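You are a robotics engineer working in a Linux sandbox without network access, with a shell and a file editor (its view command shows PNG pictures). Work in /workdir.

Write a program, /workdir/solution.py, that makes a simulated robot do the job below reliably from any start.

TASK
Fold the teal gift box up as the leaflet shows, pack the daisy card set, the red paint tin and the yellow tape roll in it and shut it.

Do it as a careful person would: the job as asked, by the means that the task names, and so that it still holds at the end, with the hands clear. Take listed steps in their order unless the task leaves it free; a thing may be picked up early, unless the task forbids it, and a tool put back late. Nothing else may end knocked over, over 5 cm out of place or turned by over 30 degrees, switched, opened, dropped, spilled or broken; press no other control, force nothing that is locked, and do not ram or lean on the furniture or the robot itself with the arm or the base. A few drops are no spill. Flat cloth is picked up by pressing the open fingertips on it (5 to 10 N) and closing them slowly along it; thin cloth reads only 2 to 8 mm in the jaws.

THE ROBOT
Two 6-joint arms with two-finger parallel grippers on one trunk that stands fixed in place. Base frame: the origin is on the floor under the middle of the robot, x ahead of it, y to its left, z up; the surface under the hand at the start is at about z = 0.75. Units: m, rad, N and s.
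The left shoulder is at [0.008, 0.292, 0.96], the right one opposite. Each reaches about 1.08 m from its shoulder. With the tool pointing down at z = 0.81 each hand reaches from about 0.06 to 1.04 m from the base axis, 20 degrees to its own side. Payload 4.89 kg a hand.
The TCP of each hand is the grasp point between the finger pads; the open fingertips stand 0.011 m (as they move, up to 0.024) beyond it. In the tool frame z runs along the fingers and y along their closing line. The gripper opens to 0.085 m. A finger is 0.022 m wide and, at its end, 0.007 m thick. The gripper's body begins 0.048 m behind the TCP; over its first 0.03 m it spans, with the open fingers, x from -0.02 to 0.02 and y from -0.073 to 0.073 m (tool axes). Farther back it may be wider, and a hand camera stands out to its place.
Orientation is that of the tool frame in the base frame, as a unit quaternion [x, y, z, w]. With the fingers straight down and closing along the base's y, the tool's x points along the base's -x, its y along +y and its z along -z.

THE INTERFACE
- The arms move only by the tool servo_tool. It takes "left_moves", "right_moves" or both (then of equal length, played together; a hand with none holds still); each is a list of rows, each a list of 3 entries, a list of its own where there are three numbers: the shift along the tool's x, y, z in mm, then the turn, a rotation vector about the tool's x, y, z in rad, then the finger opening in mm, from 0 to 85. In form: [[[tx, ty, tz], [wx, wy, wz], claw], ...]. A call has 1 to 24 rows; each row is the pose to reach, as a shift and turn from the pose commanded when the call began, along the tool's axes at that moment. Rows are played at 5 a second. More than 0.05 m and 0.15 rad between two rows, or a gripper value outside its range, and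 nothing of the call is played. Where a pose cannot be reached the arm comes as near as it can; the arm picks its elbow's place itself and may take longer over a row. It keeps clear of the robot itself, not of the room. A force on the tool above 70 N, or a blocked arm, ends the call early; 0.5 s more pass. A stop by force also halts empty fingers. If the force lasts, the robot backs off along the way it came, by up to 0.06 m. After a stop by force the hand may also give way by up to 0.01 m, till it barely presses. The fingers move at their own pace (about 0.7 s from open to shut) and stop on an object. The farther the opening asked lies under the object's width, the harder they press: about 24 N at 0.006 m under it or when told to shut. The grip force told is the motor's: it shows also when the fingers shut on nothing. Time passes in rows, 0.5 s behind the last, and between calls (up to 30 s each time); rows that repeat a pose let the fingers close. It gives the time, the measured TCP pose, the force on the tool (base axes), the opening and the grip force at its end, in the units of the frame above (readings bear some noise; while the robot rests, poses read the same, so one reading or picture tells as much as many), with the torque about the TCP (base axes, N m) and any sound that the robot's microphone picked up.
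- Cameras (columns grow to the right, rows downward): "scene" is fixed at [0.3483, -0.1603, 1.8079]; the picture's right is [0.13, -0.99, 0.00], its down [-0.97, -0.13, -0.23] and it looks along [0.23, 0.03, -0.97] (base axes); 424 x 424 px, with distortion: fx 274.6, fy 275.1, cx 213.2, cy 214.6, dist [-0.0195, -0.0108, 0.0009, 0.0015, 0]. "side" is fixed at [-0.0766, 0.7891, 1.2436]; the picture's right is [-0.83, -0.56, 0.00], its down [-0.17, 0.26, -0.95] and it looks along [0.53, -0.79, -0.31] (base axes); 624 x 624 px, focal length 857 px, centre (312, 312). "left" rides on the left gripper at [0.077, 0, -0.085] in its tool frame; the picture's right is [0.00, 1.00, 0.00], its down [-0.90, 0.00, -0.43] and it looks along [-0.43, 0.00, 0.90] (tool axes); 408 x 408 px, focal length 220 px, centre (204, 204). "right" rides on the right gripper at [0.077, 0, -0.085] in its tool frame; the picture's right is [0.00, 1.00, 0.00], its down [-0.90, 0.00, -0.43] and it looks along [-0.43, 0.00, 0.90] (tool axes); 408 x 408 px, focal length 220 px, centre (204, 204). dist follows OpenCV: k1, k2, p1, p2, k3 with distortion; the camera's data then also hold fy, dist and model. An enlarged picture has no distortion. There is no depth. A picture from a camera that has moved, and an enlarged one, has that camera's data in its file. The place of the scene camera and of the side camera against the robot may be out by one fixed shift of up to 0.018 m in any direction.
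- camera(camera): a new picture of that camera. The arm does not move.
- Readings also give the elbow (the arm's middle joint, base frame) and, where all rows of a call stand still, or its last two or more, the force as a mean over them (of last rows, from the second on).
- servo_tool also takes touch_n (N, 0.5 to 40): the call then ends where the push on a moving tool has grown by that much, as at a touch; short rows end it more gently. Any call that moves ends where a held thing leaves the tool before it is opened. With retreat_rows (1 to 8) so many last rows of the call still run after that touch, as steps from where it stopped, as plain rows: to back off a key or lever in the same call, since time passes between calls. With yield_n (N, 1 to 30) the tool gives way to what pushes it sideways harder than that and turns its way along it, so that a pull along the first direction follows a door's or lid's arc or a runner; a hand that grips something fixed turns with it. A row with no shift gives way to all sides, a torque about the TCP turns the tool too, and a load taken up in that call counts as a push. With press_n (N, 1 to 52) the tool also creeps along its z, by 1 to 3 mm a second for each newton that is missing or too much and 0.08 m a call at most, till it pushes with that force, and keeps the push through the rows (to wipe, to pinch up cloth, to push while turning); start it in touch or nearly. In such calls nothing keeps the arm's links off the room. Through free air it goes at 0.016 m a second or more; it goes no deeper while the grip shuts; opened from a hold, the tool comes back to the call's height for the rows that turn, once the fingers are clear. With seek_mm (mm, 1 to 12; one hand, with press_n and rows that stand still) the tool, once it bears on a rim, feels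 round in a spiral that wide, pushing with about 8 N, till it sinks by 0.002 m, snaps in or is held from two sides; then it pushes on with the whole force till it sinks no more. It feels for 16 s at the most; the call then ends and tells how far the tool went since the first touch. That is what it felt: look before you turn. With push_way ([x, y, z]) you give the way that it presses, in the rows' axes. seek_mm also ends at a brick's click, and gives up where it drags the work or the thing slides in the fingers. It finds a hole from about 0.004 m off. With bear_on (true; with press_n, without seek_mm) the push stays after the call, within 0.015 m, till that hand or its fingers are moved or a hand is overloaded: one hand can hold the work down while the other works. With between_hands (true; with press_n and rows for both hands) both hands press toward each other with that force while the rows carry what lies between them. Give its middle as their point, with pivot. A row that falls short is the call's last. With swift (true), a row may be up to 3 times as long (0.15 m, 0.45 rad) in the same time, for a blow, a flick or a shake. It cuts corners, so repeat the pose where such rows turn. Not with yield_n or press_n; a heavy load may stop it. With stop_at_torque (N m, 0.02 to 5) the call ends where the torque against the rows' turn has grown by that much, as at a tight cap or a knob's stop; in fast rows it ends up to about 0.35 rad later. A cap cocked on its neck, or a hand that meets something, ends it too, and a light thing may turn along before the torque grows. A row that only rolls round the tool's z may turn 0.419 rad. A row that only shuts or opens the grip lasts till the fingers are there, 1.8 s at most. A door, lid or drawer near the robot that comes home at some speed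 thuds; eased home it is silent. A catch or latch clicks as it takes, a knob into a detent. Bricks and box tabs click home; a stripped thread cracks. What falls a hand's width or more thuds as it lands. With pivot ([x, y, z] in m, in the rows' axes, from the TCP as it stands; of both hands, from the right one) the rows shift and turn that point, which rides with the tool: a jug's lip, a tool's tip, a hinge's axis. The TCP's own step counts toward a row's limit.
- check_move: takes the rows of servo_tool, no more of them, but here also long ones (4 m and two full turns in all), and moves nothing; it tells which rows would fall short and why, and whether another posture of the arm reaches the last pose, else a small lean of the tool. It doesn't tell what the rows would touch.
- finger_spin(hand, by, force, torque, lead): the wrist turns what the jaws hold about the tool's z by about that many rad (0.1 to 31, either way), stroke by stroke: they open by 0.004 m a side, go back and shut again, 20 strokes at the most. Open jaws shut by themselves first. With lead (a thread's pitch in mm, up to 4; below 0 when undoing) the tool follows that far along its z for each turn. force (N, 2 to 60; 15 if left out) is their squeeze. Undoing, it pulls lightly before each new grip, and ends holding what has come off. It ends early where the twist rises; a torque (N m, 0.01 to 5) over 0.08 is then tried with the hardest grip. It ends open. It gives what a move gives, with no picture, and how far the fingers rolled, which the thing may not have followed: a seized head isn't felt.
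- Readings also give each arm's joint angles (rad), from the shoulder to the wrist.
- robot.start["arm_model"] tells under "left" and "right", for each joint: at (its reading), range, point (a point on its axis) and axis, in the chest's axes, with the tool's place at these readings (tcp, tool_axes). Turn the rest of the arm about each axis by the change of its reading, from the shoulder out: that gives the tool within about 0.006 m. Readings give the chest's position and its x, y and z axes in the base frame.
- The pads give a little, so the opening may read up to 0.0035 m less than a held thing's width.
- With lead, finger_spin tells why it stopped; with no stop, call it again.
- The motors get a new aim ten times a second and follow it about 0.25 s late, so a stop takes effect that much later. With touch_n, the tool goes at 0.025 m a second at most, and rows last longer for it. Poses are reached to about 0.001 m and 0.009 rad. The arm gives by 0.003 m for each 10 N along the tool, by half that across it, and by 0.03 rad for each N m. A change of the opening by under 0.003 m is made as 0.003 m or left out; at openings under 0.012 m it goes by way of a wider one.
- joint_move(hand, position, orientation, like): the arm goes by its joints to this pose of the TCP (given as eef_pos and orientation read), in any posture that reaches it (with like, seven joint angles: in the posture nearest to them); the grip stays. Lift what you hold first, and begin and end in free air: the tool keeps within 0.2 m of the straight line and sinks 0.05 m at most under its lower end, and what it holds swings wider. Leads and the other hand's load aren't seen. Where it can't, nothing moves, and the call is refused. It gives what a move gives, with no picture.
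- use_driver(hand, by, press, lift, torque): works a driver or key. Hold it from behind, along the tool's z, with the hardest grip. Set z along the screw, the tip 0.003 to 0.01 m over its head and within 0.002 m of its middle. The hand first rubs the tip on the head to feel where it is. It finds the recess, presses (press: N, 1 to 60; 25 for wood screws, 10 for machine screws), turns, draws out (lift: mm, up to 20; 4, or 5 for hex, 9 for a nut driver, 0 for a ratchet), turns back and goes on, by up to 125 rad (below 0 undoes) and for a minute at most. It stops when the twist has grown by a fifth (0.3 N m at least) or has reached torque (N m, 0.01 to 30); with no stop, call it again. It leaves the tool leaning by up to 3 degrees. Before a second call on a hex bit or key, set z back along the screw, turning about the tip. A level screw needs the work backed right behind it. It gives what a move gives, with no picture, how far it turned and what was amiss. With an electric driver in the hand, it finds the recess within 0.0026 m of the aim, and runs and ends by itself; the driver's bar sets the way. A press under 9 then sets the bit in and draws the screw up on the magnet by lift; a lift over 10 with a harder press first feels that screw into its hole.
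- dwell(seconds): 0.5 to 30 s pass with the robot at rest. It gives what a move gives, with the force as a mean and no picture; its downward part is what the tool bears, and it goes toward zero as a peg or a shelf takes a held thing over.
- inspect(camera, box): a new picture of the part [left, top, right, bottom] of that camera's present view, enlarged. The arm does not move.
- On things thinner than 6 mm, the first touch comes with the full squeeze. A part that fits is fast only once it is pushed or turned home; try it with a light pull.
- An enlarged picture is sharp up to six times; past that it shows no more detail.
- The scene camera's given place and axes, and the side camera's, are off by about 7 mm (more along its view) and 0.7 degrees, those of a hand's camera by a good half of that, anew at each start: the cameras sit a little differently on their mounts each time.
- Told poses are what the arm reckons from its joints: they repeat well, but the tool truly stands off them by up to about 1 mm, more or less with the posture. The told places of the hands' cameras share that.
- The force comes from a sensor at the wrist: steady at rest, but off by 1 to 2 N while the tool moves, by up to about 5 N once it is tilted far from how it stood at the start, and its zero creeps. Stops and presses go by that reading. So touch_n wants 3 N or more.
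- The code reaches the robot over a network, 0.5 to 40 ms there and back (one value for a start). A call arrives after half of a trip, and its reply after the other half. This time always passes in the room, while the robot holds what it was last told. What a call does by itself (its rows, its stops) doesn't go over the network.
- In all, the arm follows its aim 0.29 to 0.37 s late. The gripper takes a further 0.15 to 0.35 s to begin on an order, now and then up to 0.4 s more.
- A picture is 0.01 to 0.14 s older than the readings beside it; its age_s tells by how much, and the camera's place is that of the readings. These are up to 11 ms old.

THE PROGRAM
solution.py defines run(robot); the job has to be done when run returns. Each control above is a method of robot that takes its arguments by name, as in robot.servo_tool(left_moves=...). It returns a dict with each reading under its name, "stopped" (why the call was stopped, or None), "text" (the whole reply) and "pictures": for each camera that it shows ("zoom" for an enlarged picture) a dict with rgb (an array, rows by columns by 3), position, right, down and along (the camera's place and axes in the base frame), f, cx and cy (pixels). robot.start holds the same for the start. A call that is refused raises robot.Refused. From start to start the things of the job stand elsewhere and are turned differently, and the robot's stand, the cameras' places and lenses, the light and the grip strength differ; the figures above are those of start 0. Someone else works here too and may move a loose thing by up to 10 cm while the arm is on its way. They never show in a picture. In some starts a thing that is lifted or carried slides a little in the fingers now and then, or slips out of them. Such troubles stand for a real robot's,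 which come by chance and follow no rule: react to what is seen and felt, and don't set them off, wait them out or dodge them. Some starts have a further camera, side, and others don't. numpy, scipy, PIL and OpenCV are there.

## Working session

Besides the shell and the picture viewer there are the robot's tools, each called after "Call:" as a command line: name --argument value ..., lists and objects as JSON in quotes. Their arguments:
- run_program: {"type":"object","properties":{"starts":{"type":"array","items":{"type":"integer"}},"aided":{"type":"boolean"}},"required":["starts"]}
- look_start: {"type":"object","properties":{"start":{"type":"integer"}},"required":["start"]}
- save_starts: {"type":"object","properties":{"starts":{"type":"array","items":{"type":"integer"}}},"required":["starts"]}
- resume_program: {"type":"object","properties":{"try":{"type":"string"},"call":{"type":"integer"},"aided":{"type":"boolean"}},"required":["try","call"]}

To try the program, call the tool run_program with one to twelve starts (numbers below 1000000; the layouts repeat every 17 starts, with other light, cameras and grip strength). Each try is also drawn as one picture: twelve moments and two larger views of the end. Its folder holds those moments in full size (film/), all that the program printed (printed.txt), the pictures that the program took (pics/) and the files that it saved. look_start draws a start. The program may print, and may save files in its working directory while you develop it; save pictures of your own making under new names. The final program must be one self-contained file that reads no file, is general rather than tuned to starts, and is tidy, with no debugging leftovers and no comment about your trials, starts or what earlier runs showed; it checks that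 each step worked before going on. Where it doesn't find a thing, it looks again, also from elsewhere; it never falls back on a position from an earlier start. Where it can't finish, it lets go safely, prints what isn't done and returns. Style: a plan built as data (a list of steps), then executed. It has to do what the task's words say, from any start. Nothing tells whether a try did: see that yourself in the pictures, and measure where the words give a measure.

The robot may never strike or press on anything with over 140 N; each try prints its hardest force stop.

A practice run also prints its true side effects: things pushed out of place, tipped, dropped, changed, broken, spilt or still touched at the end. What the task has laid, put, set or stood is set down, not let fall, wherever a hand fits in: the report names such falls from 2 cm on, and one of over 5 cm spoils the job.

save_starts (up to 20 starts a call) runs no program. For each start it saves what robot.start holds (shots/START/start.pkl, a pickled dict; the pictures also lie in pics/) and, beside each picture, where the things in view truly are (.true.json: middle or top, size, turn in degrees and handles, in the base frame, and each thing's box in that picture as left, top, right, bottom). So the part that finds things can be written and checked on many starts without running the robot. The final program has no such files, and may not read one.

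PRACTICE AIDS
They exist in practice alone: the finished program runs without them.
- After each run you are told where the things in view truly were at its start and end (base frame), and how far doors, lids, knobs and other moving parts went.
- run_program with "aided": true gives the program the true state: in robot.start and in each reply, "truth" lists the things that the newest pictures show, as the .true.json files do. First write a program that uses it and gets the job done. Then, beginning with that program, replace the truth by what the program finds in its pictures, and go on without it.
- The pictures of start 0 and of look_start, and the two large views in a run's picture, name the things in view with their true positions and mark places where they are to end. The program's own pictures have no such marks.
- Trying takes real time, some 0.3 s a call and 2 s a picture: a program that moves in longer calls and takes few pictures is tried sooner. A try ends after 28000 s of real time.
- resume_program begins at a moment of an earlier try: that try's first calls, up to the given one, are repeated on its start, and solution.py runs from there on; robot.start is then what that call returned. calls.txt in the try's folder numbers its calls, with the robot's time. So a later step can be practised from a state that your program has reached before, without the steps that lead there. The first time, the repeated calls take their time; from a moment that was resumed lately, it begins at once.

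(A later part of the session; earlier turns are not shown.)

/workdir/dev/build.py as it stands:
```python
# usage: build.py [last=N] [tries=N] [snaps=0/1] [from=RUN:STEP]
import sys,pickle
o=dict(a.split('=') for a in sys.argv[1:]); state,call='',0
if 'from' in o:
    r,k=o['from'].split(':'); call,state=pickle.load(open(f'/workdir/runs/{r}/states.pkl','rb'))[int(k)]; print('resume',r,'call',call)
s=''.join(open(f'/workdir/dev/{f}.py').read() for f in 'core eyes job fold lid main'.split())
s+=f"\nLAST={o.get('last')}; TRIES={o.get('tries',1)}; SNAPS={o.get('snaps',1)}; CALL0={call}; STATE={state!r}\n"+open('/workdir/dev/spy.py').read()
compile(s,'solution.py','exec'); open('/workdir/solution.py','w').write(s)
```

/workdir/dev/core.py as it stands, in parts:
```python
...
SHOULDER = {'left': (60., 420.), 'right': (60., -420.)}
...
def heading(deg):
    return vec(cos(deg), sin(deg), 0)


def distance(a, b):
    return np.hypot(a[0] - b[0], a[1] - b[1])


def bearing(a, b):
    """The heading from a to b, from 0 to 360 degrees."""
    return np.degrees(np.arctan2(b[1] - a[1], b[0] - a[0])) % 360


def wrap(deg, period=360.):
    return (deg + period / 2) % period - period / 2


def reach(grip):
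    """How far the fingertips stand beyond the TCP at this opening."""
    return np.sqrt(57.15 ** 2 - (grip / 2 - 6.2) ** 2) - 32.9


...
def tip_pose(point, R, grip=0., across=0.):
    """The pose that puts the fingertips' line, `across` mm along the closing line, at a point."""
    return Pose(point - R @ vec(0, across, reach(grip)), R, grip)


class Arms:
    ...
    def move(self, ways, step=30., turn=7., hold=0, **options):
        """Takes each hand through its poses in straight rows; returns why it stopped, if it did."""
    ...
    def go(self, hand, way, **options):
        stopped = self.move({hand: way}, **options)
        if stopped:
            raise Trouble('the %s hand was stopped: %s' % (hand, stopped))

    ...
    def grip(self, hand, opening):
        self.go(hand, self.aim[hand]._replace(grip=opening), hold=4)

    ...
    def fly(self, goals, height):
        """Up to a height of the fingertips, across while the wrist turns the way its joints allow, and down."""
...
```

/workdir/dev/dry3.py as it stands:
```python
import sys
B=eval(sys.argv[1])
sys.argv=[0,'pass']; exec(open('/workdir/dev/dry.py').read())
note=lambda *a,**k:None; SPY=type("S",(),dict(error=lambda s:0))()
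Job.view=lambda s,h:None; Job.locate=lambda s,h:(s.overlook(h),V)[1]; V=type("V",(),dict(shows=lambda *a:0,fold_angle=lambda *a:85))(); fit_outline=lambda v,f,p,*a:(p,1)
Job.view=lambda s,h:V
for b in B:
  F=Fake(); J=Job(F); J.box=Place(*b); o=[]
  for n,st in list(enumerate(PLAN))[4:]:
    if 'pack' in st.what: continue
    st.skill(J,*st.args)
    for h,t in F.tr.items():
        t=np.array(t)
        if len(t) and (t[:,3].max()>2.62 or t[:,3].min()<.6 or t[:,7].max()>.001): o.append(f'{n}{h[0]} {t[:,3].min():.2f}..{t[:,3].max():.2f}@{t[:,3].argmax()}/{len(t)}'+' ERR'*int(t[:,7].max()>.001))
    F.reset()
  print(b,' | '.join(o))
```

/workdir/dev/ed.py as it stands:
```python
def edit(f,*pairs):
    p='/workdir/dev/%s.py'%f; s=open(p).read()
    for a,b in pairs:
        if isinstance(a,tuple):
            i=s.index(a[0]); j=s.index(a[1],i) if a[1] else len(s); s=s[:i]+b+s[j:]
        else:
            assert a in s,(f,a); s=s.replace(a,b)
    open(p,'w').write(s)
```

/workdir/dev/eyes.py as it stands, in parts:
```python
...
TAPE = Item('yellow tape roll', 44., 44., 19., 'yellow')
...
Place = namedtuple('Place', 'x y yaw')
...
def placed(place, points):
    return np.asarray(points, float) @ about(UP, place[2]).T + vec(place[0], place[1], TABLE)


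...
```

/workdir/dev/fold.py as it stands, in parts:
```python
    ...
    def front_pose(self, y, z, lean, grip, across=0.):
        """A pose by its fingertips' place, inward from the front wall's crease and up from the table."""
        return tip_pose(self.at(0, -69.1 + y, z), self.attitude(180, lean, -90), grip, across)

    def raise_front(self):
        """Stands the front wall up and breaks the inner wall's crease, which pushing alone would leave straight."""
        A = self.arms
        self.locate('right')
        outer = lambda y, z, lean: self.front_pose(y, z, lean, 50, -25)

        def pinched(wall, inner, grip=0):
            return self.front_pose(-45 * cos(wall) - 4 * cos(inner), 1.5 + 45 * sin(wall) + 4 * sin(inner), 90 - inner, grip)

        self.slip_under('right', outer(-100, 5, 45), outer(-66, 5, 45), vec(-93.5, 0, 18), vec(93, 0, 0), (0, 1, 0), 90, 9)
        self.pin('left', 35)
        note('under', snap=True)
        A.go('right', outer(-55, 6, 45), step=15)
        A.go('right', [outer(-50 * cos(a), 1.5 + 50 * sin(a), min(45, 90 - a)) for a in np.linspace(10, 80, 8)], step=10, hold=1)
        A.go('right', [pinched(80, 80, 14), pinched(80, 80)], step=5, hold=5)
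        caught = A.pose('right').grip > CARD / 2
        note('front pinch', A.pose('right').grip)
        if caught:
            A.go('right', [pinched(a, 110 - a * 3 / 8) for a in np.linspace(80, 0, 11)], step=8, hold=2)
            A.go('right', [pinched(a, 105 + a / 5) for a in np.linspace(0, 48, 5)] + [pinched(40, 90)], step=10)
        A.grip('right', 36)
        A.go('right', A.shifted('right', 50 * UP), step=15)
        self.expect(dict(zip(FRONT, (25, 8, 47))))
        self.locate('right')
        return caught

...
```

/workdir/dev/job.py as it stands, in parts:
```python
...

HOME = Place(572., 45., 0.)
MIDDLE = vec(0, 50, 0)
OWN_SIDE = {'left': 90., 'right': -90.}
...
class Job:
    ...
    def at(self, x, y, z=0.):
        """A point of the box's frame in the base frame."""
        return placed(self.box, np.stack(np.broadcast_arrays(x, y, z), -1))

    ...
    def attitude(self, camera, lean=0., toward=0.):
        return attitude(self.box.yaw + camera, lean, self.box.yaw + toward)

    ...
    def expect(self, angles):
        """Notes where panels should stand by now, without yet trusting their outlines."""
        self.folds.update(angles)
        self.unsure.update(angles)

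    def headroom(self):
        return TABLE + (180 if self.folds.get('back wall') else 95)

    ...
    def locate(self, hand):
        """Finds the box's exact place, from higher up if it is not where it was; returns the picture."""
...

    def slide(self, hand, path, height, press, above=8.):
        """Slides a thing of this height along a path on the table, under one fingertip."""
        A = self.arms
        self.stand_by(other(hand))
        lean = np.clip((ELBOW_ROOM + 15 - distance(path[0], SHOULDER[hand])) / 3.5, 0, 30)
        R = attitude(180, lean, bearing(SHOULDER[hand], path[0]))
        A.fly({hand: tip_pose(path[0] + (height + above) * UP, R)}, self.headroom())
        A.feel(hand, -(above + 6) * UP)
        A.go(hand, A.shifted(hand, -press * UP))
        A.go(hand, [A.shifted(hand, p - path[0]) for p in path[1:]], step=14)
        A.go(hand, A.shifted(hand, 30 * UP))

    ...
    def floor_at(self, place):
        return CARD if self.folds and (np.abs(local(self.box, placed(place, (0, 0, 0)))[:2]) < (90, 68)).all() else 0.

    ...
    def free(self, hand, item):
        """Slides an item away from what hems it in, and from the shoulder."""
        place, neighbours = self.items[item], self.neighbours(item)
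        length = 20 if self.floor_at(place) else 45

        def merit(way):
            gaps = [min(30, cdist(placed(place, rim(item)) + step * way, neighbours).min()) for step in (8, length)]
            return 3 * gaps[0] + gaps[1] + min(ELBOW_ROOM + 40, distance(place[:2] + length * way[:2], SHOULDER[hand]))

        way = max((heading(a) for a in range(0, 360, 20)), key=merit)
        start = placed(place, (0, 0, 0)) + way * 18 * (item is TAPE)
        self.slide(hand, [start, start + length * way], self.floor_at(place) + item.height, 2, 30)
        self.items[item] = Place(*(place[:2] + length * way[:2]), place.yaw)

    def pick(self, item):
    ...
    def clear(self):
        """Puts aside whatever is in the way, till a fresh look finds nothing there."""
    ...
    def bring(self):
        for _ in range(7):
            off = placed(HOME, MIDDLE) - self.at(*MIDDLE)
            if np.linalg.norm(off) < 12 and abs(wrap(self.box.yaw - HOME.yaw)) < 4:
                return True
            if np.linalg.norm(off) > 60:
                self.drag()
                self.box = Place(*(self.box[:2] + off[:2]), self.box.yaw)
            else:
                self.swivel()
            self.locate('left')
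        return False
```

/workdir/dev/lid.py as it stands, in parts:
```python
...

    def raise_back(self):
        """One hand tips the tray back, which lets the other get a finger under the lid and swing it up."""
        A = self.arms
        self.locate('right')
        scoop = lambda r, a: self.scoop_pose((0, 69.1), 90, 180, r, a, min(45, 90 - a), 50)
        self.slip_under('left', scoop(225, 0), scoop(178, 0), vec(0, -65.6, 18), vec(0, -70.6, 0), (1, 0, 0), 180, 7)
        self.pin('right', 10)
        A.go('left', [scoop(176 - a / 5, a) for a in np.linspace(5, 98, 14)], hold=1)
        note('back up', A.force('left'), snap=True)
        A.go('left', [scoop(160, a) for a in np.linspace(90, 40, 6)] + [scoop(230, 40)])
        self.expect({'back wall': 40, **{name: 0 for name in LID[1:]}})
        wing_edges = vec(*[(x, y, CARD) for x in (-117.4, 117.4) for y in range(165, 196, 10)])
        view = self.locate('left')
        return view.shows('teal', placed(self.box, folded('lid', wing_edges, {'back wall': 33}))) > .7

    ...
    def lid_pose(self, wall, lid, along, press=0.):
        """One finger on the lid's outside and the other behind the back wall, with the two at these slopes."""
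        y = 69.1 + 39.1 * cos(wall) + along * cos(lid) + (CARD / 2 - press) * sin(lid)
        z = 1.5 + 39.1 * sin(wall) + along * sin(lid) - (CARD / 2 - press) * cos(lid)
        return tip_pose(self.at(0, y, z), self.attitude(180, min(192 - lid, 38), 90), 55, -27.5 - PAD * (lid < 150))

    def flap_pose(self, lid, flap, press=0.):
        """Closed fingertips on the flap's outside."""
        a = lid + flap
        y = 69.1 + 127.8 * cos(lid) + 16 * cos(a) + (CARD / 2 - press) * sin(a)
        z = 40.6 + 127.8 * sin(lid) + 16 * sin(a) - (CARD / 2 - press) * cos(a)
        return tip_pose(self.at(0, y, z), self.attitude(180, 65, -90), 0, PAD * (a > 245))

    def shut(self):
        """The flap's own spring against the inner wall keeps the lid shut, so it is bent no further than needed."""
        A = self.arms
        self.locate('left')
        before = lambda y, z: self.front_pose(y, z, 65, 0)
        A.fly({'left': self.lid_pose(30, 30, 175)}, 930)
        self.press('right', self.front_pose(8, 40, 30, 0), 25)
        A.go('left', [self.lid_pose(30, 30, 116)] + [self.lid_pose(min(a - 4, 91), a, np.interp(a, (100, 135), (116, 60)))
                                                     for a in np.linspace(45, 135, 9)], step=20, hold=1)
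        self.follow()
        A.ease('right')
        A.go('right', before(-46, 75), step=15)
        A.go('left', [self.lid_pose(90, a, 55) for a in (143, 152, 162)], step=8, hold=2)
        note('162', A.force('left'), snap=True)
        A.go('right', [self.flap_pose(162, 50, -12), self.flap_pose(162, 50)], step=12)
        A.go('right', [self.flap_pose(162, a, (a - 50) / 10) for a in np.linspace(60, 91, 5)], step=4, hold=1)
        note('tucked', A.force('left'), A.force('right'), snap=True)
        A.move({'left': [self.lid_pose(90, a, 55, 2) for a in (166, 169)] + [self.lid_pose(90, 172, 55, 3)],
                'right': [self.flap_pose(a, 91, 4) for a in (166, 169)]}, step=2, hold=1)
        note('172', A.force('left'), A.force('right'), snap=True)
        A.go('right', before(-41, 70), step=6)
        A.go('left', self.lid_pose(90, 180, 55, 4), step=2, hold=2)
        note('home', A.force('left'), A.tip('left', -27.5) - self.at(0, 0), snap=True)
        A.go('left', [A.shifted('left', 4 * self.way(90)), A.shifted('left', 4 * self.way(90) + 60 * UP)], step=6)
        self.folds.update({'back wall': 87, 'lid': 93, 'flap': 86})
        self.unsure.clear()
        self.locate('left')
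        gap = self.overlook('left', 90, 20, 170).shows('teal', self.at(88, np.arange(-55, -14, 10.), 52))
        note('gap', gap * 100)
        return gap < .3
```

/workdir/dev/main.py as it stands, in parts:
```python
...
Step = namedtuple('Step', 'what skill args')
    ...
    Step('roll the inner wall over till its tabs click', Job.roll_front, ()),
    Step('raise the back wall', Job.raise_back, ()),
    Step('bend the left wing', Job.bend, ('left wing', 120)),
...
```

View /tmp/m.png

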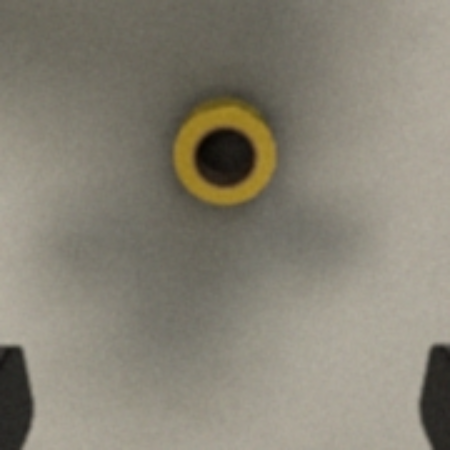

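```bash
cd /workdir; cat > /tmp/ed3.py <<'EOF'
import sys; sys.path.insert(0,'/workdir/dev')
from ed import edit
edit('job',
("HOME = Place(572., 45., 0.)\n","HOME = Place(570., 45., 0.)\nLID_HOME = Place(585., 45., -1.)\n"),
("def slide(self, hand, path, height, press, above=8.):","def slide(self, hand, path, height, press, above=8., camera=180.):"),
("R = attitude(180, lean, bearing(SHOULDER[hand], path[0]))","R = attitude(camera, lean, bearing(SHOULDER[hand], path[0]))"),
("""        def merit(way):
            gaps =""","""        def merit(angle):
            way = heading(angle)
            gaps ="""),
("""        way = max((heading(a) for a in range(0, 360, 20)), key=merit)
        start = placed(place, (0, 0, 0)) + way * 18 * (item is TAPE)
        self.slide(hand, [start, start + length * way], self.floor_at(place) + item.height, 2, 30)
        self.items[item] = Place(*(place[:2] + length * way[:2]), place.yaw)
""","""        angle = max(range(0, 360, 20), key=merit)
        start, shift = placed(place, (0, 0, 0)) + 13 * (item is TAPE) * heading(angle), length * heading(angle)
        self.slide(hand, [start, start + shift], self.floor_at(place) + item.height, 3, 30, 90 + angle % 180)
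        self.items[item] = Place(*(place[:2] + shift[:2]), place.yaw)
"""),
("np.linalg.norm(off) < 12 and abs(wrap(self.box.yaw - HOME.yaw)) < 4","np.linalg.norm(off) < 10 and abs(wrap(self.box.yaw - HOME.yaw)) < 3"),
("TABLE + (180 if","TABLE + (195 if"))
edit('lid',
("    def raise_back(self):",'''    def shift_tray(self):
        """Takes the tray by its front wall to where both wings of the lid are in reach."""
        A = self.arms
        pinch = lambda grip: tip_pose(self.at(0, -65.6, 18), self.attitude(180), grip)
        self.locate('right')
        A.fly({'right': pinch(36)}, 850)
        A.grip('right', 0)
        self.box = LID_HOME
        A.go('right', pinch(0), step=10, turn=3, hold=1)
        A.grip('right', 36)
        self.locate('right')
        return distance(self.box, LID_HOME) < 12 and abs(self.box.yaw - LID_HOME.yaw) < 4

    def raise_back(self):'''),
("""        A = self.arms
        self.locate('right')
        scoop =""","""        A = self.arms
        if self.folds.get('back wall'):
            self.locate('right')
        scoop ="""),
("A.fly({'left': self.lid_pose(30, 30, 175)}, 930)","A.fly({'left': self.lid_pose(30, 30, 175)}, self.headroom())"),
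("np.linspace(60, 91, 5)], step=4","np.linspace(60, tuck, 5)], step=4"),
("self.flap_pose(a, 91, 4)","self.flap_pose(a, tuck, 4)"),
("        before = lambda y, z: self.front_pose(y, z, 65, 0)\n","        before = lambda y, z: self.front_pose(y, z, 65, 0)\n        tuck = 93 if self.folds.get('lid') else 89\n"),
("A.go('left', self.lid_pose(90, 180, 55, 4), step=2, hold=2)","A.move({'left': self.lid_pose(90, 180, 55, 5)}, step=3, hold=2, touch_n=20)"),
("""        self.folds.update({'back wall': 87, 'lid': 93, 'flap': 86})
        self.unsure.clear()
""","""        self.expect({'back wall': 87, 'lid': 93, 'flap': 86})
"""))
edit('lid',("""        if self.folds.get('back wall'):
            self.locate('right')
        scoop =""","""        self.locate('right')
        scoop ="""),
("""        A.grip('right', 36)
        self.locate('right')
        return distance(self.box, LID_HOME) < 12 and abs(self.box.yaw - LID_HOME.yaw) < 4
""","""        A.grip('right', 36)
        self.locate('right')
        return distance(self.box, LID_HOME) < 12 and abs(self.box.yaw - LID_HOME.yaw) < 4
"""))
edit('main',("    Step('raise the back wall'","    Step('move the tray into reach', Job.shift_tray, ()),\n    Step('raise the back wall'"))
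EOF
python3 /tmp/ed3.py; python3 dev/build.py tries=2; python3 dev/dry3.py "[(580,40,-3),(560,45,3)]"
```

```text
(580, 40, -3) 5l 0.16..1.69@0/261 | 14l 1.65..2.62@18/67
(560, 45, 3) 14l 1.65..2.62@18/67
```

Call:
run_program --starts '[8,1,3,0,2,4]' --aided true

```text
start 8: the program ran to its end; ended at 908 s after 445 calls; force stops 0; side effects: none; picture: runs/051_start8/film.png
truly, at the start (base frame, m): teal gift box middle [0.67, -0.156, 0.751], turned -78.0 degrees; daisy card set middle [0.43, -0.248, 0.759], turned 90.0 degrees; teal gift box inside top [0.671, -0.155, 0.753], turned -78.0 degrees; red paint tin middle [0.669, 0.002, 0.76], turned 12.0 degrees; yellow tape roll middle [0.315, -0.401, 0.759], turned 11.0 degrees; teal gift box left side middle [0.646, -0.047, 0.751], turned to 0.0 degrees (shut 90.0, open 0.0); teal gift box left back ear middle [0.732, -0.029, 0.751], turned to 0.0 degrees (shut 90.0, open 0.0); teal gift box left front ear middle [0.559, -0.067, 0.751], turned to 0.0 degrees (shut 90.0, open 0.0); teal gift box left lid wing middle [0.818, -0.02, 0.751], turned to 0.0 degrees (shut 90.0, open 0.0); teal gift box back wall middle [0.756, -0.137, 0.751], turned to -0.0 degrees (shut 90.0, open 0.0); teal gift box front wall middle [0.583, -0.174, 0.751], turned to -0.0 degrees (shut 90.0, open 0.0); teal gift box wall top middle [0.562, -0.179, 0.751], turned to -0.0 degrees (shut 90.0, open 0.0); teal gift box inner wall middle [0.54, -0.184, 0.751], turned to 0.0 degrees (shut 90.0, open 0.0); teal gift box lid middle [0.837, -0.119, 0.751], turned to 0.0 degrees (shut 90.0, open 0.0); teal gift box right front ear middle [0.606, -0.282, 0.751], turned to 0.0 degrees (shut 90.0, open 0.0);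 teal gift box lid flap middle [0.914, -0.102, 0.751], turned to 0.0 degrees (shut 90.0, open 0.0)
truly, at the end (base frame, m): teal gift box middle [0.582, 0.038, 0.751], turned -1.0 degrees; daisy card set middle [0.54, 0.037, 0.762], turned 89.0 degrees; teal gift box inside top [0.582, 0.04, 0.753], turned -1.0 degrees; red paint tin middle [0.619, 0.065, 0.763], turned -1.0 degrees; yellow tape roll middle [0.62, 0.013, 0.762], turned 117.0 degrees; teal gift box left back ear middle [0.513, 0.105, 0.771], turned to 89.2 degrees (shut 90.0, open 0.0); teal gift box back wall middle [0.583, 0.109, 0.771], turned to 86.8 degrees (shut 90.0, open 0.0); leaflet middle [0.782, -0.545, 0.883], turned -98.0 degrees; teal gift box right back ear middle [0.653, 0.103, 0.771], turned to 89.2 degrees (shut 90.0, open 0.0); teal gift box left lid wing middle [0.498, 0.045, 0.774], turned to 100.1 degrees (shut 90.0, open 0.0); teal gift box lid middle [0.582, 0.046, 0.788], turned to 94.8 degrees (shut 90.0, open 0.0); teal gift box left side middle [0.49, 0.04, 0.771], turned to 89.3 degrees (shut 90.0, open 0.0)
truly, parts that move: teal gift box left side turns from 90 (shut) to 0 (open) degrees: 0 at the start, 0 to 161.5 on the way, 89.3 at the end; teal gift box left back ear turns from 90 (shut) to 0 (open) degrees: 0 at the start, -78.9 to 154.2 on the way, 89.2 at the end; teal gift box left front ear turns from 90 (shut) to 0 (open) degrees: 0 at the start, -78.9 to 155.2 on the way, 89.5 at the end; teal gift box left lid wing turns from 90 (shut) to 0 (open) degrees: 0 at the start, -0.1 to 171.6 on the way, 100.1 at the end; teal gift box back wall turns from 90 (shut) to 0 (open) degrees: -0 at the start, -0.4 to 90.7 on the way, 86.8 at the end; teal gift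 box front wall turns from 90 (shut) to 0 (open) degrees: -0 at the start, -0 to 90.8 on the way, 89.2 at the end; teal gift box wall top turns from 90 (shut) to 0 (open) degrees: -0 at the start, -0.1 to 94.1 on the way, 87.1 at the end; teal gift box inner wall turns from 90 (shut) to 0 (open) degrees: 0 at the start, 0 to 123.3 on the way, 91.8 at the end

start 1: the program ran to its end; ended at 555 s after 292 calls; force stops 0; side effects: none; picture: runs/051_start1/film.png
truly, at the start (base frame, m): teal gift box middle [0.388, -0.232, 0.751], turned 147.0 degrees; daisy card set middle [0.602, 0.002, 0.759], turned -171.0 degrees; teal gift box inside top [0.387, -0.233, 0.753], turned 147.0 degrees; red paint tin middle [0.7, 0.017, 0.76], turned 66.0 degrees; yellow tape roll middle [0.699, -0.16, 0.759], turned 113.0 degrees; leaflet middle [0.808, -0.433, 0.883], turned -102.0 degrees; teal gift box left back ear middle [0.434, -0.365, 0.751], turned to 0.0 degrees (shut 90.0, open 0.0); teal gift box left lid wing middle [0.379, -0.433, 0.751], turned to 0.0 degrees (shut 90.0, open 0.0); teal gift box left side middle [0.481, -0.291, 0.751], turned to 0.0 degrees (shut 90.0, open 0.0); teal gift box inner wall middle [0.46, -0.12, 0.751], turned to 0.0 degrees (shut 90.0, open 0.0); teal gift box wall top middle [0.448, -0.139, 0.751], turned to -0.0 degrees (shut 90.0, open 0.0); teal gift box left front ear middle [0.529, -0.216, 0.751], turned to 0.0 degrees (shut 90.0, open 0.0); teal gift box back wall middle [0.341, -0.306, 0.751], turned to -0.0 degrees (shut 90.0, open 0.0); teal gift box lid middle [0.296, -0.376, 0.751], turned to 0.0 degrees (shut 90.0, open 0.0); teal gift box front wall middle [0.436, -0.157, 0.751], turned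 to -0.0 degrees (shut 90.0, open 0.0); teal gift box right front ear middle [0.343, -0.097, 0.751], turned to 0.0 degrees (shut 90.0, open 0.0)
truly, at the end (base frame, m): teal gift box middle [0.42, -0.42, 0.934], turned -1.0 degrees; daisy card set middle [0.434, 0.676, 0.759], turned 180.0 degrees; teal gift box inside top [0.42, -0.418, 0.934], turned -1.0 degrees; red paint tin middle [0.435, 0.575, 0.76], turned 0.0 degrees; yellow tape roll middle [0.451, -0.6, 0.759], turned 105.0 degrees; teal gift box wall top middle [0.448, -0.451, 1.01], turned to 38.9 degrees (shut 90.0, open 0.0); teal gift box inner wall middle [0.443, -0.439, 0.996], turned to 85.7 degrees (shut 90.0, open 0.0); teal gift box front wall middle [0.442, -0.463, 0.993], turned to 75.1 degrees (shut 90.0, open 0.0); teal gift box left front ear middle [0.376, -0.455, 1.014], turned to 87.6 degrees (shut 90.0, open 0.0); teal gift box right front ear middle [0.505, -0.458, 0.965], turned to 87.6 degrees (shut 90.0, open 0.0); teal gift box left side middle [0.339, -0.406, 0.98], turned to 86.8 degrees (shut 90.0, open 0.0); teal gift box right side middle [0.512, -0.409, 0.914], turned to 86.8 degrees (shut 90.0, open 0.0); teal gift box left back ear middle [0.344, -0.354, 0.929], turned to 81.8 degrees (shut 90.0, open 0.0); teal gift box back wall middle [0.401, -0.354, 0.879], turned to 1.8 degrees (shut 90.0, open 0.0); teal gift box right back ear middle [0.496, -0.344, 0.858], turned to -9.4 degrees (shut 90.0, open 0.0); teal gift box lid middle [0.384, -0.289, 0.83], turned to 1.8 degrees (shut 90.0, open 0.0)
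truly, parts that move: teal gift box left back ear turns from 90 (shut) to 0 (open) degrees: 0 at the start, -78.9 to 154.2 on the way, 81.8 at the end; teal gift box left lid wing turns from 90 (shut) to 0 (open) degrees: 0 at the start, 0 to 0 on the way, 0 at the end; teal gift box left side turns from 90 (shut) to 0 (open) degrees: 0 at the start, 0 to 161.6 on the way, 86.8 at the end; teal gift box inner wall turns from 90 (shut) to 0 (open) degrees: 0 at the start, 0 to 123.7 on the way, 85.7 at the end; teal gift box wall top turns from 90 (shut) to 0 (open) degrees: -0 at the start, -0 to 60.1 on the way, 38.9 at the end; teal gift box left front ear turns from 90 (shut) to 0 (open) degrees: 0 at the start, -78.9 to 152.3 on the way, 87.6 at the end; teal gift box back wall turns from 90 (shut) to 0 (open) degrees: -0 at the start, -2 to 1.8 on the way, 1.8 at the end; teal gift box lid turns from 90 (shut) to 0 (open) degrees: 0 at the start, -1.2 to 1.8 on the way, 1.8 at the end
FAILED 11 roll the inner wall over till its tabs click the box was not found in the shape that it should have by now

start 3: the program ran to its end; ended at 823 s after 405 calls; force stops 0; side effects: none; picture: runs/051_start3/film.png
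truly, at the start (base frame, m): teal gift box middle [0.492, -0.118, 0.751], turned 72.0 degrees; daisy card set middle [0.457, 0.112, 0.759], turned 169.0 degrees; teal gift box inside top [0.491, -0.117, 0.753], turned 72.0 degrees; red paint tin middle [0.636, 0.155, 0.76], turned 167.0 degrees; yellow tape roll middle [0.534, -0.362, 0.759], turned 26.0 degrees; teal gift box left front ear middle [0.543, -0.25, 0.751], turned to 0.0 degrees (shut 90.0, open 0.0); teal gift box left side middle [0.458, -0.223, 0.751], turned to 0.0 degrees (shut 90.0, open 0.0); teal gift box right back ear middle [0.443, 0.014, 0.751], turned to 0.0 degrees (shut 90.0, open 0.0); teal gift box right side middle [0.526, -0.013, 0.751], turned to 0.0 degrees (shut 90.0, open 0.0); teal gift box wall top middle [0.598, -0.152, 0.751], turned to -0.0 degrees (shut 90.0, open 0.0); teal gift box front wall middle [0.576, -0.145, 0.751], turned to -0.0 degrees (shut 90.0, open 0.0); teal gift box inner wall middle [0.619, -0.159, 0.751], turned to 0.0 degrees (shut 90.0, open 0.0); teal gift box right front ear middle [0.611, -0.04, 0.751], turned to 0.0 degrees (shut 90.0, open 0.0); teal gift box right lid wing middle [0.358, 0.031, 0.751], turned to 0.0 degrees (shut 90.0, open 0.0); teal gift box left back ear middle [0.375, -0.196, 0.751], turned to 0.0 degrees (shut 90.0, open 0.0); teal gift box back wall middle [0.408, -0.091, 0.751], turned to -0.0 degrees (shut 90.0, open 0.0)
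truly, at the end (base frame, m): teal gift box middle [0.583, 0.041, 0.751], turned -1.0 degrees; daisy card set middle [0.542, 0.044, 0.762], turned 89.0 degrees; teal gift box inside top [0.583, 0.043, 0.753], turned -1.0 degrees; red paint tin middle [0.619, 0.066, 0.763], turned 180.0 degrees; yellow tape roll middle [0.622, 0.013, 0.762], turned 124.0 degrees; teal gift box left back ear middle [0.513, 0.108, 0.77], turned to 89.2 degrees (shut 90.0, open 0.0); teal gift box back wall middle [0.583, 0.111, 0.771], turned to 86.8 degrees (shut 90.0, open 0.0); teal gift box right back ear middle [0.653, 0.106, 0.771], turned to 89.2 degrees (shut 90.0, open 0.0); teal gift box lid middle [0.583, 0.048, 0.787], turned to 95.1 degrees (shut 90.0, open 0.0); teal gift box left lid wing middle [0.498, 0.047, 0.773], turned to 98.4 degrees (shut 90.0, open 0.0); leaflet middle [0.842, -0.482, 0.883], turned -108.0 degrees; teal gift box left side middle [0.491, 0.042, 0.771], turned to 89.5 degrees (shut 90.0, open 0.0)
truly, parts that move: teal gift box left front ear turns from 90 (shut) to 0 (open) degrees: 0 at the start, -78.9 to 152.8 on the way, 89.5 at the end; teal gift box left side turns from 90 (shut) to 0 (open) degrees: 0 at the start, 0 to 161.4 on the way, 89.5 at the end; teal gift box right back ear turns from 90 (shut) to 0 (open) degrees: 0 at the start, -78.5 to 154.2 on the way, 89.2 at the end; teal gift box right side turns from 90 (shut) to 0 (open) degrees: 0 at the start, 0 to 160.7 on the way, 89.4 at the end; teal gift box wall top turns from 90 (shut) to 0 (open) degrees: -0 at the start, -0.1 to 93.9 on the way, 87 at the end; teal gift box front wall turns from 90 (shut) to 0 (open) degrees: -0 at the start, -0 to 90.7 on the way, 89.2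 at the end; teal gift box inner wall turns from 90 (shut) to 0 (open) degrees: 0 at the start, 0 to 123.8 on the way, 91.9 at the end; teal gift box right front ear turns from 90 (shut) to 0 (open) degrees: 0 at the start, -78.6 to 155.1 on the way, 89.5 at the end

start 0: the program ran to its end; ended at 778 s after 379 calls; force stops 0; side effects: none; picture: runs/051_start0/film.png
truly, at the start (base frame, m): teal gift box middle [0.581, -0.146, 0.751], turned 107.0 degrees; daisy card set middle [0.385, 0.001, 0.759], turned 161.0 degrees; teal gift box inside top [0.58, -0.146, 0.753], turned 107.0 degrees; red paint tin middle [0.7, 0.033, 0.76], turned -59.0 degrees; yellow tape roll middle [0.632, -0.427, 0.759], turned 10.0 degrees; teal gift box left back ear middle [0.53, -0.277, 0.751], turned to 0.0 degrees (shut 90.0, open 0.0); teal gift box left side middle [0.614, -0.251, 0.751], turned to 0.0 degrees (shut 90.0, open 0.0); teal gift box left lid wing middle [0.445, -0.293, 0.751], turned to 0.0 degrees (shut 90.0, open 0.0); teal gift box right side middle [0.549, -0.04, 0.751], turned to 0.0 degrees (shut 90.0, open 0.0); teal gift box right front ear middle [0.634, -0.014, 0.751], turned to 0.0 degrees (shut 90.0, open 0.0); teal gift box left front ear middle [0.699, -0.225, 0.751], turned to 0.0 degrees (shut 90.0, open 0.0); teal gift box back wall middle [0.497, -0.171, 0.751], turned to -0.0 degrees (shut 90.0, open 0.0); leaflet middle [0.81, -0.554, 0.883], turned -102.0 degrees; teal gift box right back ear middle [0.465, -0.066, 0.751], turned to 0.0 degrees (shut 90.0, open 0.0); teal gift box lid middle [0.418, -0.196, 0.751], turned to 0.0 degrees (shut 90.0, open 0.0); teal gift box front wall middle [0.666, -0.12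, 0.751], turned to -0.0 degrees (shut 90.0, open 0.0)
truly, at the end (base frame, m): teal gift box middle [0.584, 0.035, 0.751], turned -1.0 degrees; daisy card set middle [0.541, 0.035, 0.762], turned 89.0 degrees; teal gift box inside top [0.584, 0.037, 0.753], turned -1.0 degrees; red paint tin middle [0.621, 0.06, 0.763], turned -1.0 degrees; yellow tape roll middle [0.622, 0.009, 0.762], turned 115.0 degrees; teal gift box left back ear middle [0.515, 0.102, 0.77], turned to 89.2 degrees (shut 90.0, open 0.0); teal gift box back wall middle [0.585, 0.105, 0.771], turned to 86.9 degrees (shut 90.0, open 0.0); teal gift box right back ear middle [0.654, 0.1, 0.77], turned to 89.2 degrees (shut 90.0, open 0.0); leaflet middle [0.81, -0.554, 0.883], turned -102.0 degrees; teal gift box left lid wing middle [0.499, 0.041, 0.772], turned to 99.9 degrees (shut 90.0, open 0.0); teal gift box lid middle [0.584, 0.042, 0.786], turned to 96.0 degrees (shut 90.0, open 0.0); teal gift box left side middle [0.492, 0.036, 0.771], turned to 89.6 degrees (shut 90.0, open 0.0)
truly, parts that move: teal gift box left back ear turns from 90 (shut) to 0 (open) degrees: 0 at the start, -78.9 to 157 on the way, 89.2 at the end; teal gift box left side turns from 90 (shut) to 0 (open) degrees: 0 at the start, 0 to 161.4 on the way, 89.6 at the end; teal gift box left lid wing turns from 90 (shut) to 0 (open) degrees: 0 at the start, 0 to 171.2 on the way, 99.9 at the end; teal gift box right side turns from 90 (shut) to 0 (open) degrees: 0 at the start, 0 to 160.7 on the way, 89.6 at the end; teal gift box right front ear turns from 90 (shut) to 0 (open) degrees: 0 at the start, -78.5 to 154.7 on the way, 89.5 at the end; teal gift box left front ear turns from 90 (shut) to 0 (open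) degrees: 0 at the start, -78.9 to 154 on the way, 89.5 at the end; teal gift box back wall turns from 90 (shut) to 0 (open) degrees: -0 at the start, -0.2 to 90.7 on the way, 86.9 at the end; teal gift box right back ear turns from 90 (shut) to 0 (open) degrees: 0 at the start, -78.5 to 153.7 on the way, 89.2 at the end

start 2: the program ran to its end; ended at 786 s after 396 calls; force stops 0; side effects: none; picture: runs/051_start2/film.png
truly, at the start (base frame, m): teal gift box middle [0.478, -0.203, 0.751], turned -64.0 degrees; daisy card set middle [0.441, -0.012, 0.759], turned 61.0 degrees; teal gift box inside top [0.48, -0.203, 0.753], turned -64.0 degrees; red paint tin middle [0.741, 0.097, 0.76], turned 37.0 degrees; yellow tape roll middle [0.409, -0.402, 0.759], turned 133.0 degrees; teal gift box left lid wing middle [0.59, -0.036, 0.751], turned to 0.0 degrees (shut 90.0, open 0.0); teal gift box left back ear middle [0.508, -0.066, 0.751], turned to 0.0 degrees (shut 90.0, open 0.0); teal gift box lid middle [0.632, -0.128, 0.751], turned to 0.0 degrees (shut 90.0, open 0.0); teal gift box right front ear middle [0.447, -0.342, 0.751], turned to 0.0 degrees (shut 90.0, open 0.0); teal gift box left side middle [0.43, -0.104, 0.751], turned to 0.0 degrees (shut 90.0, open 0.0); teal gift box lid flap middle [0.703, -0.093, 0.751], turned to 0.0 degrees (shut 90.0, open 0.0); teal gift box right side middle [0.527, -0.303, 0.751], turned to 0.0 degrees (shut 90.0, open 0.0); teal gift box back wall middle [0.558, -0.164, 0.751], turned to -0.0 degrees (shut 90.0, open 0.0); leaflet middle [0.889, -0.552, 0.883], turned -102.0 degrees; teal gift box right back ear middle [0.605, -0.264, 0.751], turned to 0.0 degrees (shut 90.0,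 open 0.0); teal gift box left front ear middle [0.35, -0.143, 0.751], turned to 0.0 degrees (shut 90.0, open 0.0)
truly, at the end (base frame, m): teal gift box middle [0.582, 0.039, 0.751], turned 0.0 degrees; daisy card set middle [0.541, 0.039, 0.762], turned 90.0 degrees; teal gift box inside top [0.582, 0.041, 0.753], turned 0.0 degrees; red paint tin middle [0.619, 0.065, 0.763], turned 0.0 degrees; yellow tape roll middle [0.622, 0.009, 0.762], turned -125.0 degrees; teal gift box left back ear middle [0.512, 0.105, 0.771], turned to 89.2 degrees (shut 90.0, open 0.0); teal gift box back wall middle [0.582, 0.109, 0.771], turned to 86.8 degrees (shut 90.0, open 0.0); teal gift box right back ear middle [0.652, 0.105, 0.771], turned to 89.2 degrees (shut 90.0, open 0.0); teal gift box lid middle [0.582, 0.046, 0.788], turned to 94.5 degrees (shut 90.0, open 0.0); teal gift box left lid wing middle [0.497, 0.044, 0.774], turned to 97.7 degrees (shut 90.0, open 0.0); teal gift box left side middle [0.491, 0.039, 0.771], turned to 89.2 degrees (shut 90.0, open 0.0)
truly, parts that move: teal gift box left lid wing turns from 90 (shut) to 0 (open) degrees: 0 at the start, 0 to 167.7 on the way, 97.7 at the end; teal gift box left back ear turns from 90 (shut) to 0 (open) degrees: 0 at the start, -78.9 to 153.7 on the way, 89.2 at the end; teal gift box lid turns from 90 (shut) to 0 (open) degrees: 0 at the start, 0 to 94.5 on the way, 94.5 at the end; teal gift box right front ear turns from 90 (shut) to 0 (open) degrees: 0 at the start, -78.5 to 153.8 on the way, 89.5 at the end; teal gift box left side turns from 90 (shut) to 0 (open) degrees: 0 at the start, 0 to 161.6 on the way, 89.2 at the end; teal gift box lid flap turns from 90 (shut) to 0 (open) degrees: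 0 at the start, -1.7 to 95.2 on the way, 84.7 at the end; teal gift box right side turns from 90 (shut) to 0 (open) degrees: 0 at the start, 0 to 160.7 on the way, 89.2 at the end; teal gift box back wall turns from 90 (shut) to 0 (open) degrees: -0 at the start, -0.2 to 90.7 on the way, 86.8 at the end

start 4: the program ran to its end; ended at 808 s after 406 calls; force stops 0; side effects: none; picture: runs/051_start4/film.png
truly, at the start (base frame, m): teal gift box middle [0.68, -0.107, 0.751], turned -61.0 degrees; daisy card set middle [0.547, 0.1, 0.759], turned 107.0 degrees; teal gift box inside top [0.681, -0.106, 0.753], turned -61.0 degrees; red paint tin middle [0.673, 0.088, 0.76], turned -64.0 degrees; yellow tape roll middle [0.436, -0.158, 0.759], turned -96.0 degrees; teal gift box inner wall middle [0.563, -0.17, 0.751], turned to 0.0 degrees (shut 90.0, open 0.0); teal gift box wall top middle [0.583, -0.16, 0.751], turned to -0.0 degrees (shut 90.0, open 0.0); teal gift box front wall middle [0.602, -0.149, 0.751], turned to -0.0 degrees (shut 90.0, open 0.0); teal gift box right front ear middle [0.654, -0.246, 0.751], turned to 0.0 degrees (shut 90.0, open 0.0); teal gift box left front ear middle [0.549, -0.053, 0.751], turned to 0.0 degrees (shut 90.0, open 0.0); teal gift box right side middle [0.733, -0.204, 0.751], turned to 0.0 degrees (shut 90.0, open 0.0); teal gift box left side middle [0.627, -0.01, 0.751], turned to 0.0 degrees (shut 90.0, open 0.0); teal gift box back wall middle [0.757, -0.065, 0.751], turned to -0.0 degrees (shut 90.0, open 0.0); teal gift box left back ear middle [0.704, 0.032, 0.751], turned to 0.0 degrees (shut 90.0, open 0.0); teal gift box left lid wing middle [0.784, 0.065, 0.751], turned to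 0.0 degrees (shut 90.0, open 0.0); teal gift box right back ear middle [0.809, -0.162, 0.751], turned to 0.0 degrees (shut 90.0, open 0.0)
truly, at the end (base frame, m): teal gift box middle [0.583, 0.039, 0.751], turned -2.0 degrees; daisy card set middle [0.542, 0.04, 0.762], turned 88.0 degrees; teal gift box inside top [0.584, 0.041, 0.753], turned -2.0 degrees; red paint tin middle [0.621, 0.064, 0.763], turned -2.0 degrees; yellow tape roll middle [0.621, 0.01, 0.762], turned 165.0 degrees; teal gift box left back ear middle [0.516, 0.108, 0.77], turned to 89.2 degrees (shut 90.0, open 0.0); teal gift box back wall middle [0.586, 0.11, 0.771], turned to 86.8 degrees (shut 90.0, open 0.0); teal gift box right back ear middle [0.655, 0.103, 0.77], turned to 89.2 degrees (shut 90.0, open 0.0); teal gift box left lid wing middle [0.498, 0.047, 0.774], turned to 93.6 degrees (shut 90.0, open 0.0); teal gift box lid middle [0.584, 0.047, 0.788], turned to 94.7 degrees (shut 90.0, open 0.0); teal gift box left side middle [0.492, 0.042, 0.771], turned to 89.6 degrees (shut 90.0, open 0.0)
truly, parts that move: teal gift box inner wall turns from 90 (shut) to 0 (open) degrees: 0 at the start, 0 to 123.6 on the way, 91.2 at the end; teal gift box wall top turns from 90 (shut) to 0 (open) degrees: -0 at the start, -0.1 to 94.3 on the way, 87.7 at the end; teal gift box front wall turns from 90 (shut) to 0 (open) degrees: -0 at the start, -0 to 90.8 on the way, 89.2 at the end; teal gift box right front ear turns from 90 (shut) to 0 (open) degrees: 0 at the start, -78.7 to 153.3 on the way, 89.5 at the end; teal gift box left front ear turns from 90 (shut) to 0 (open) degrees: 0 at the start, -78.9 to 155.6 on the way, 89.5 at the end; teal gift box right side turns from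 90 (shut) to 0 (open) degrees: 0 at the start, 0 to 160.7 on the way, 89.6 at the end; teal gift box left side turns from 90 (shut) to 0 (open) degrees: 0 at the start, 0 to 161.5 on the way, 89.6 at the end; teal gift box back wall turns from 90 (shut) to 0 (open) degrees: -0 at the start, -0.4 to 90.7 on the way, 86.8 at the end
```

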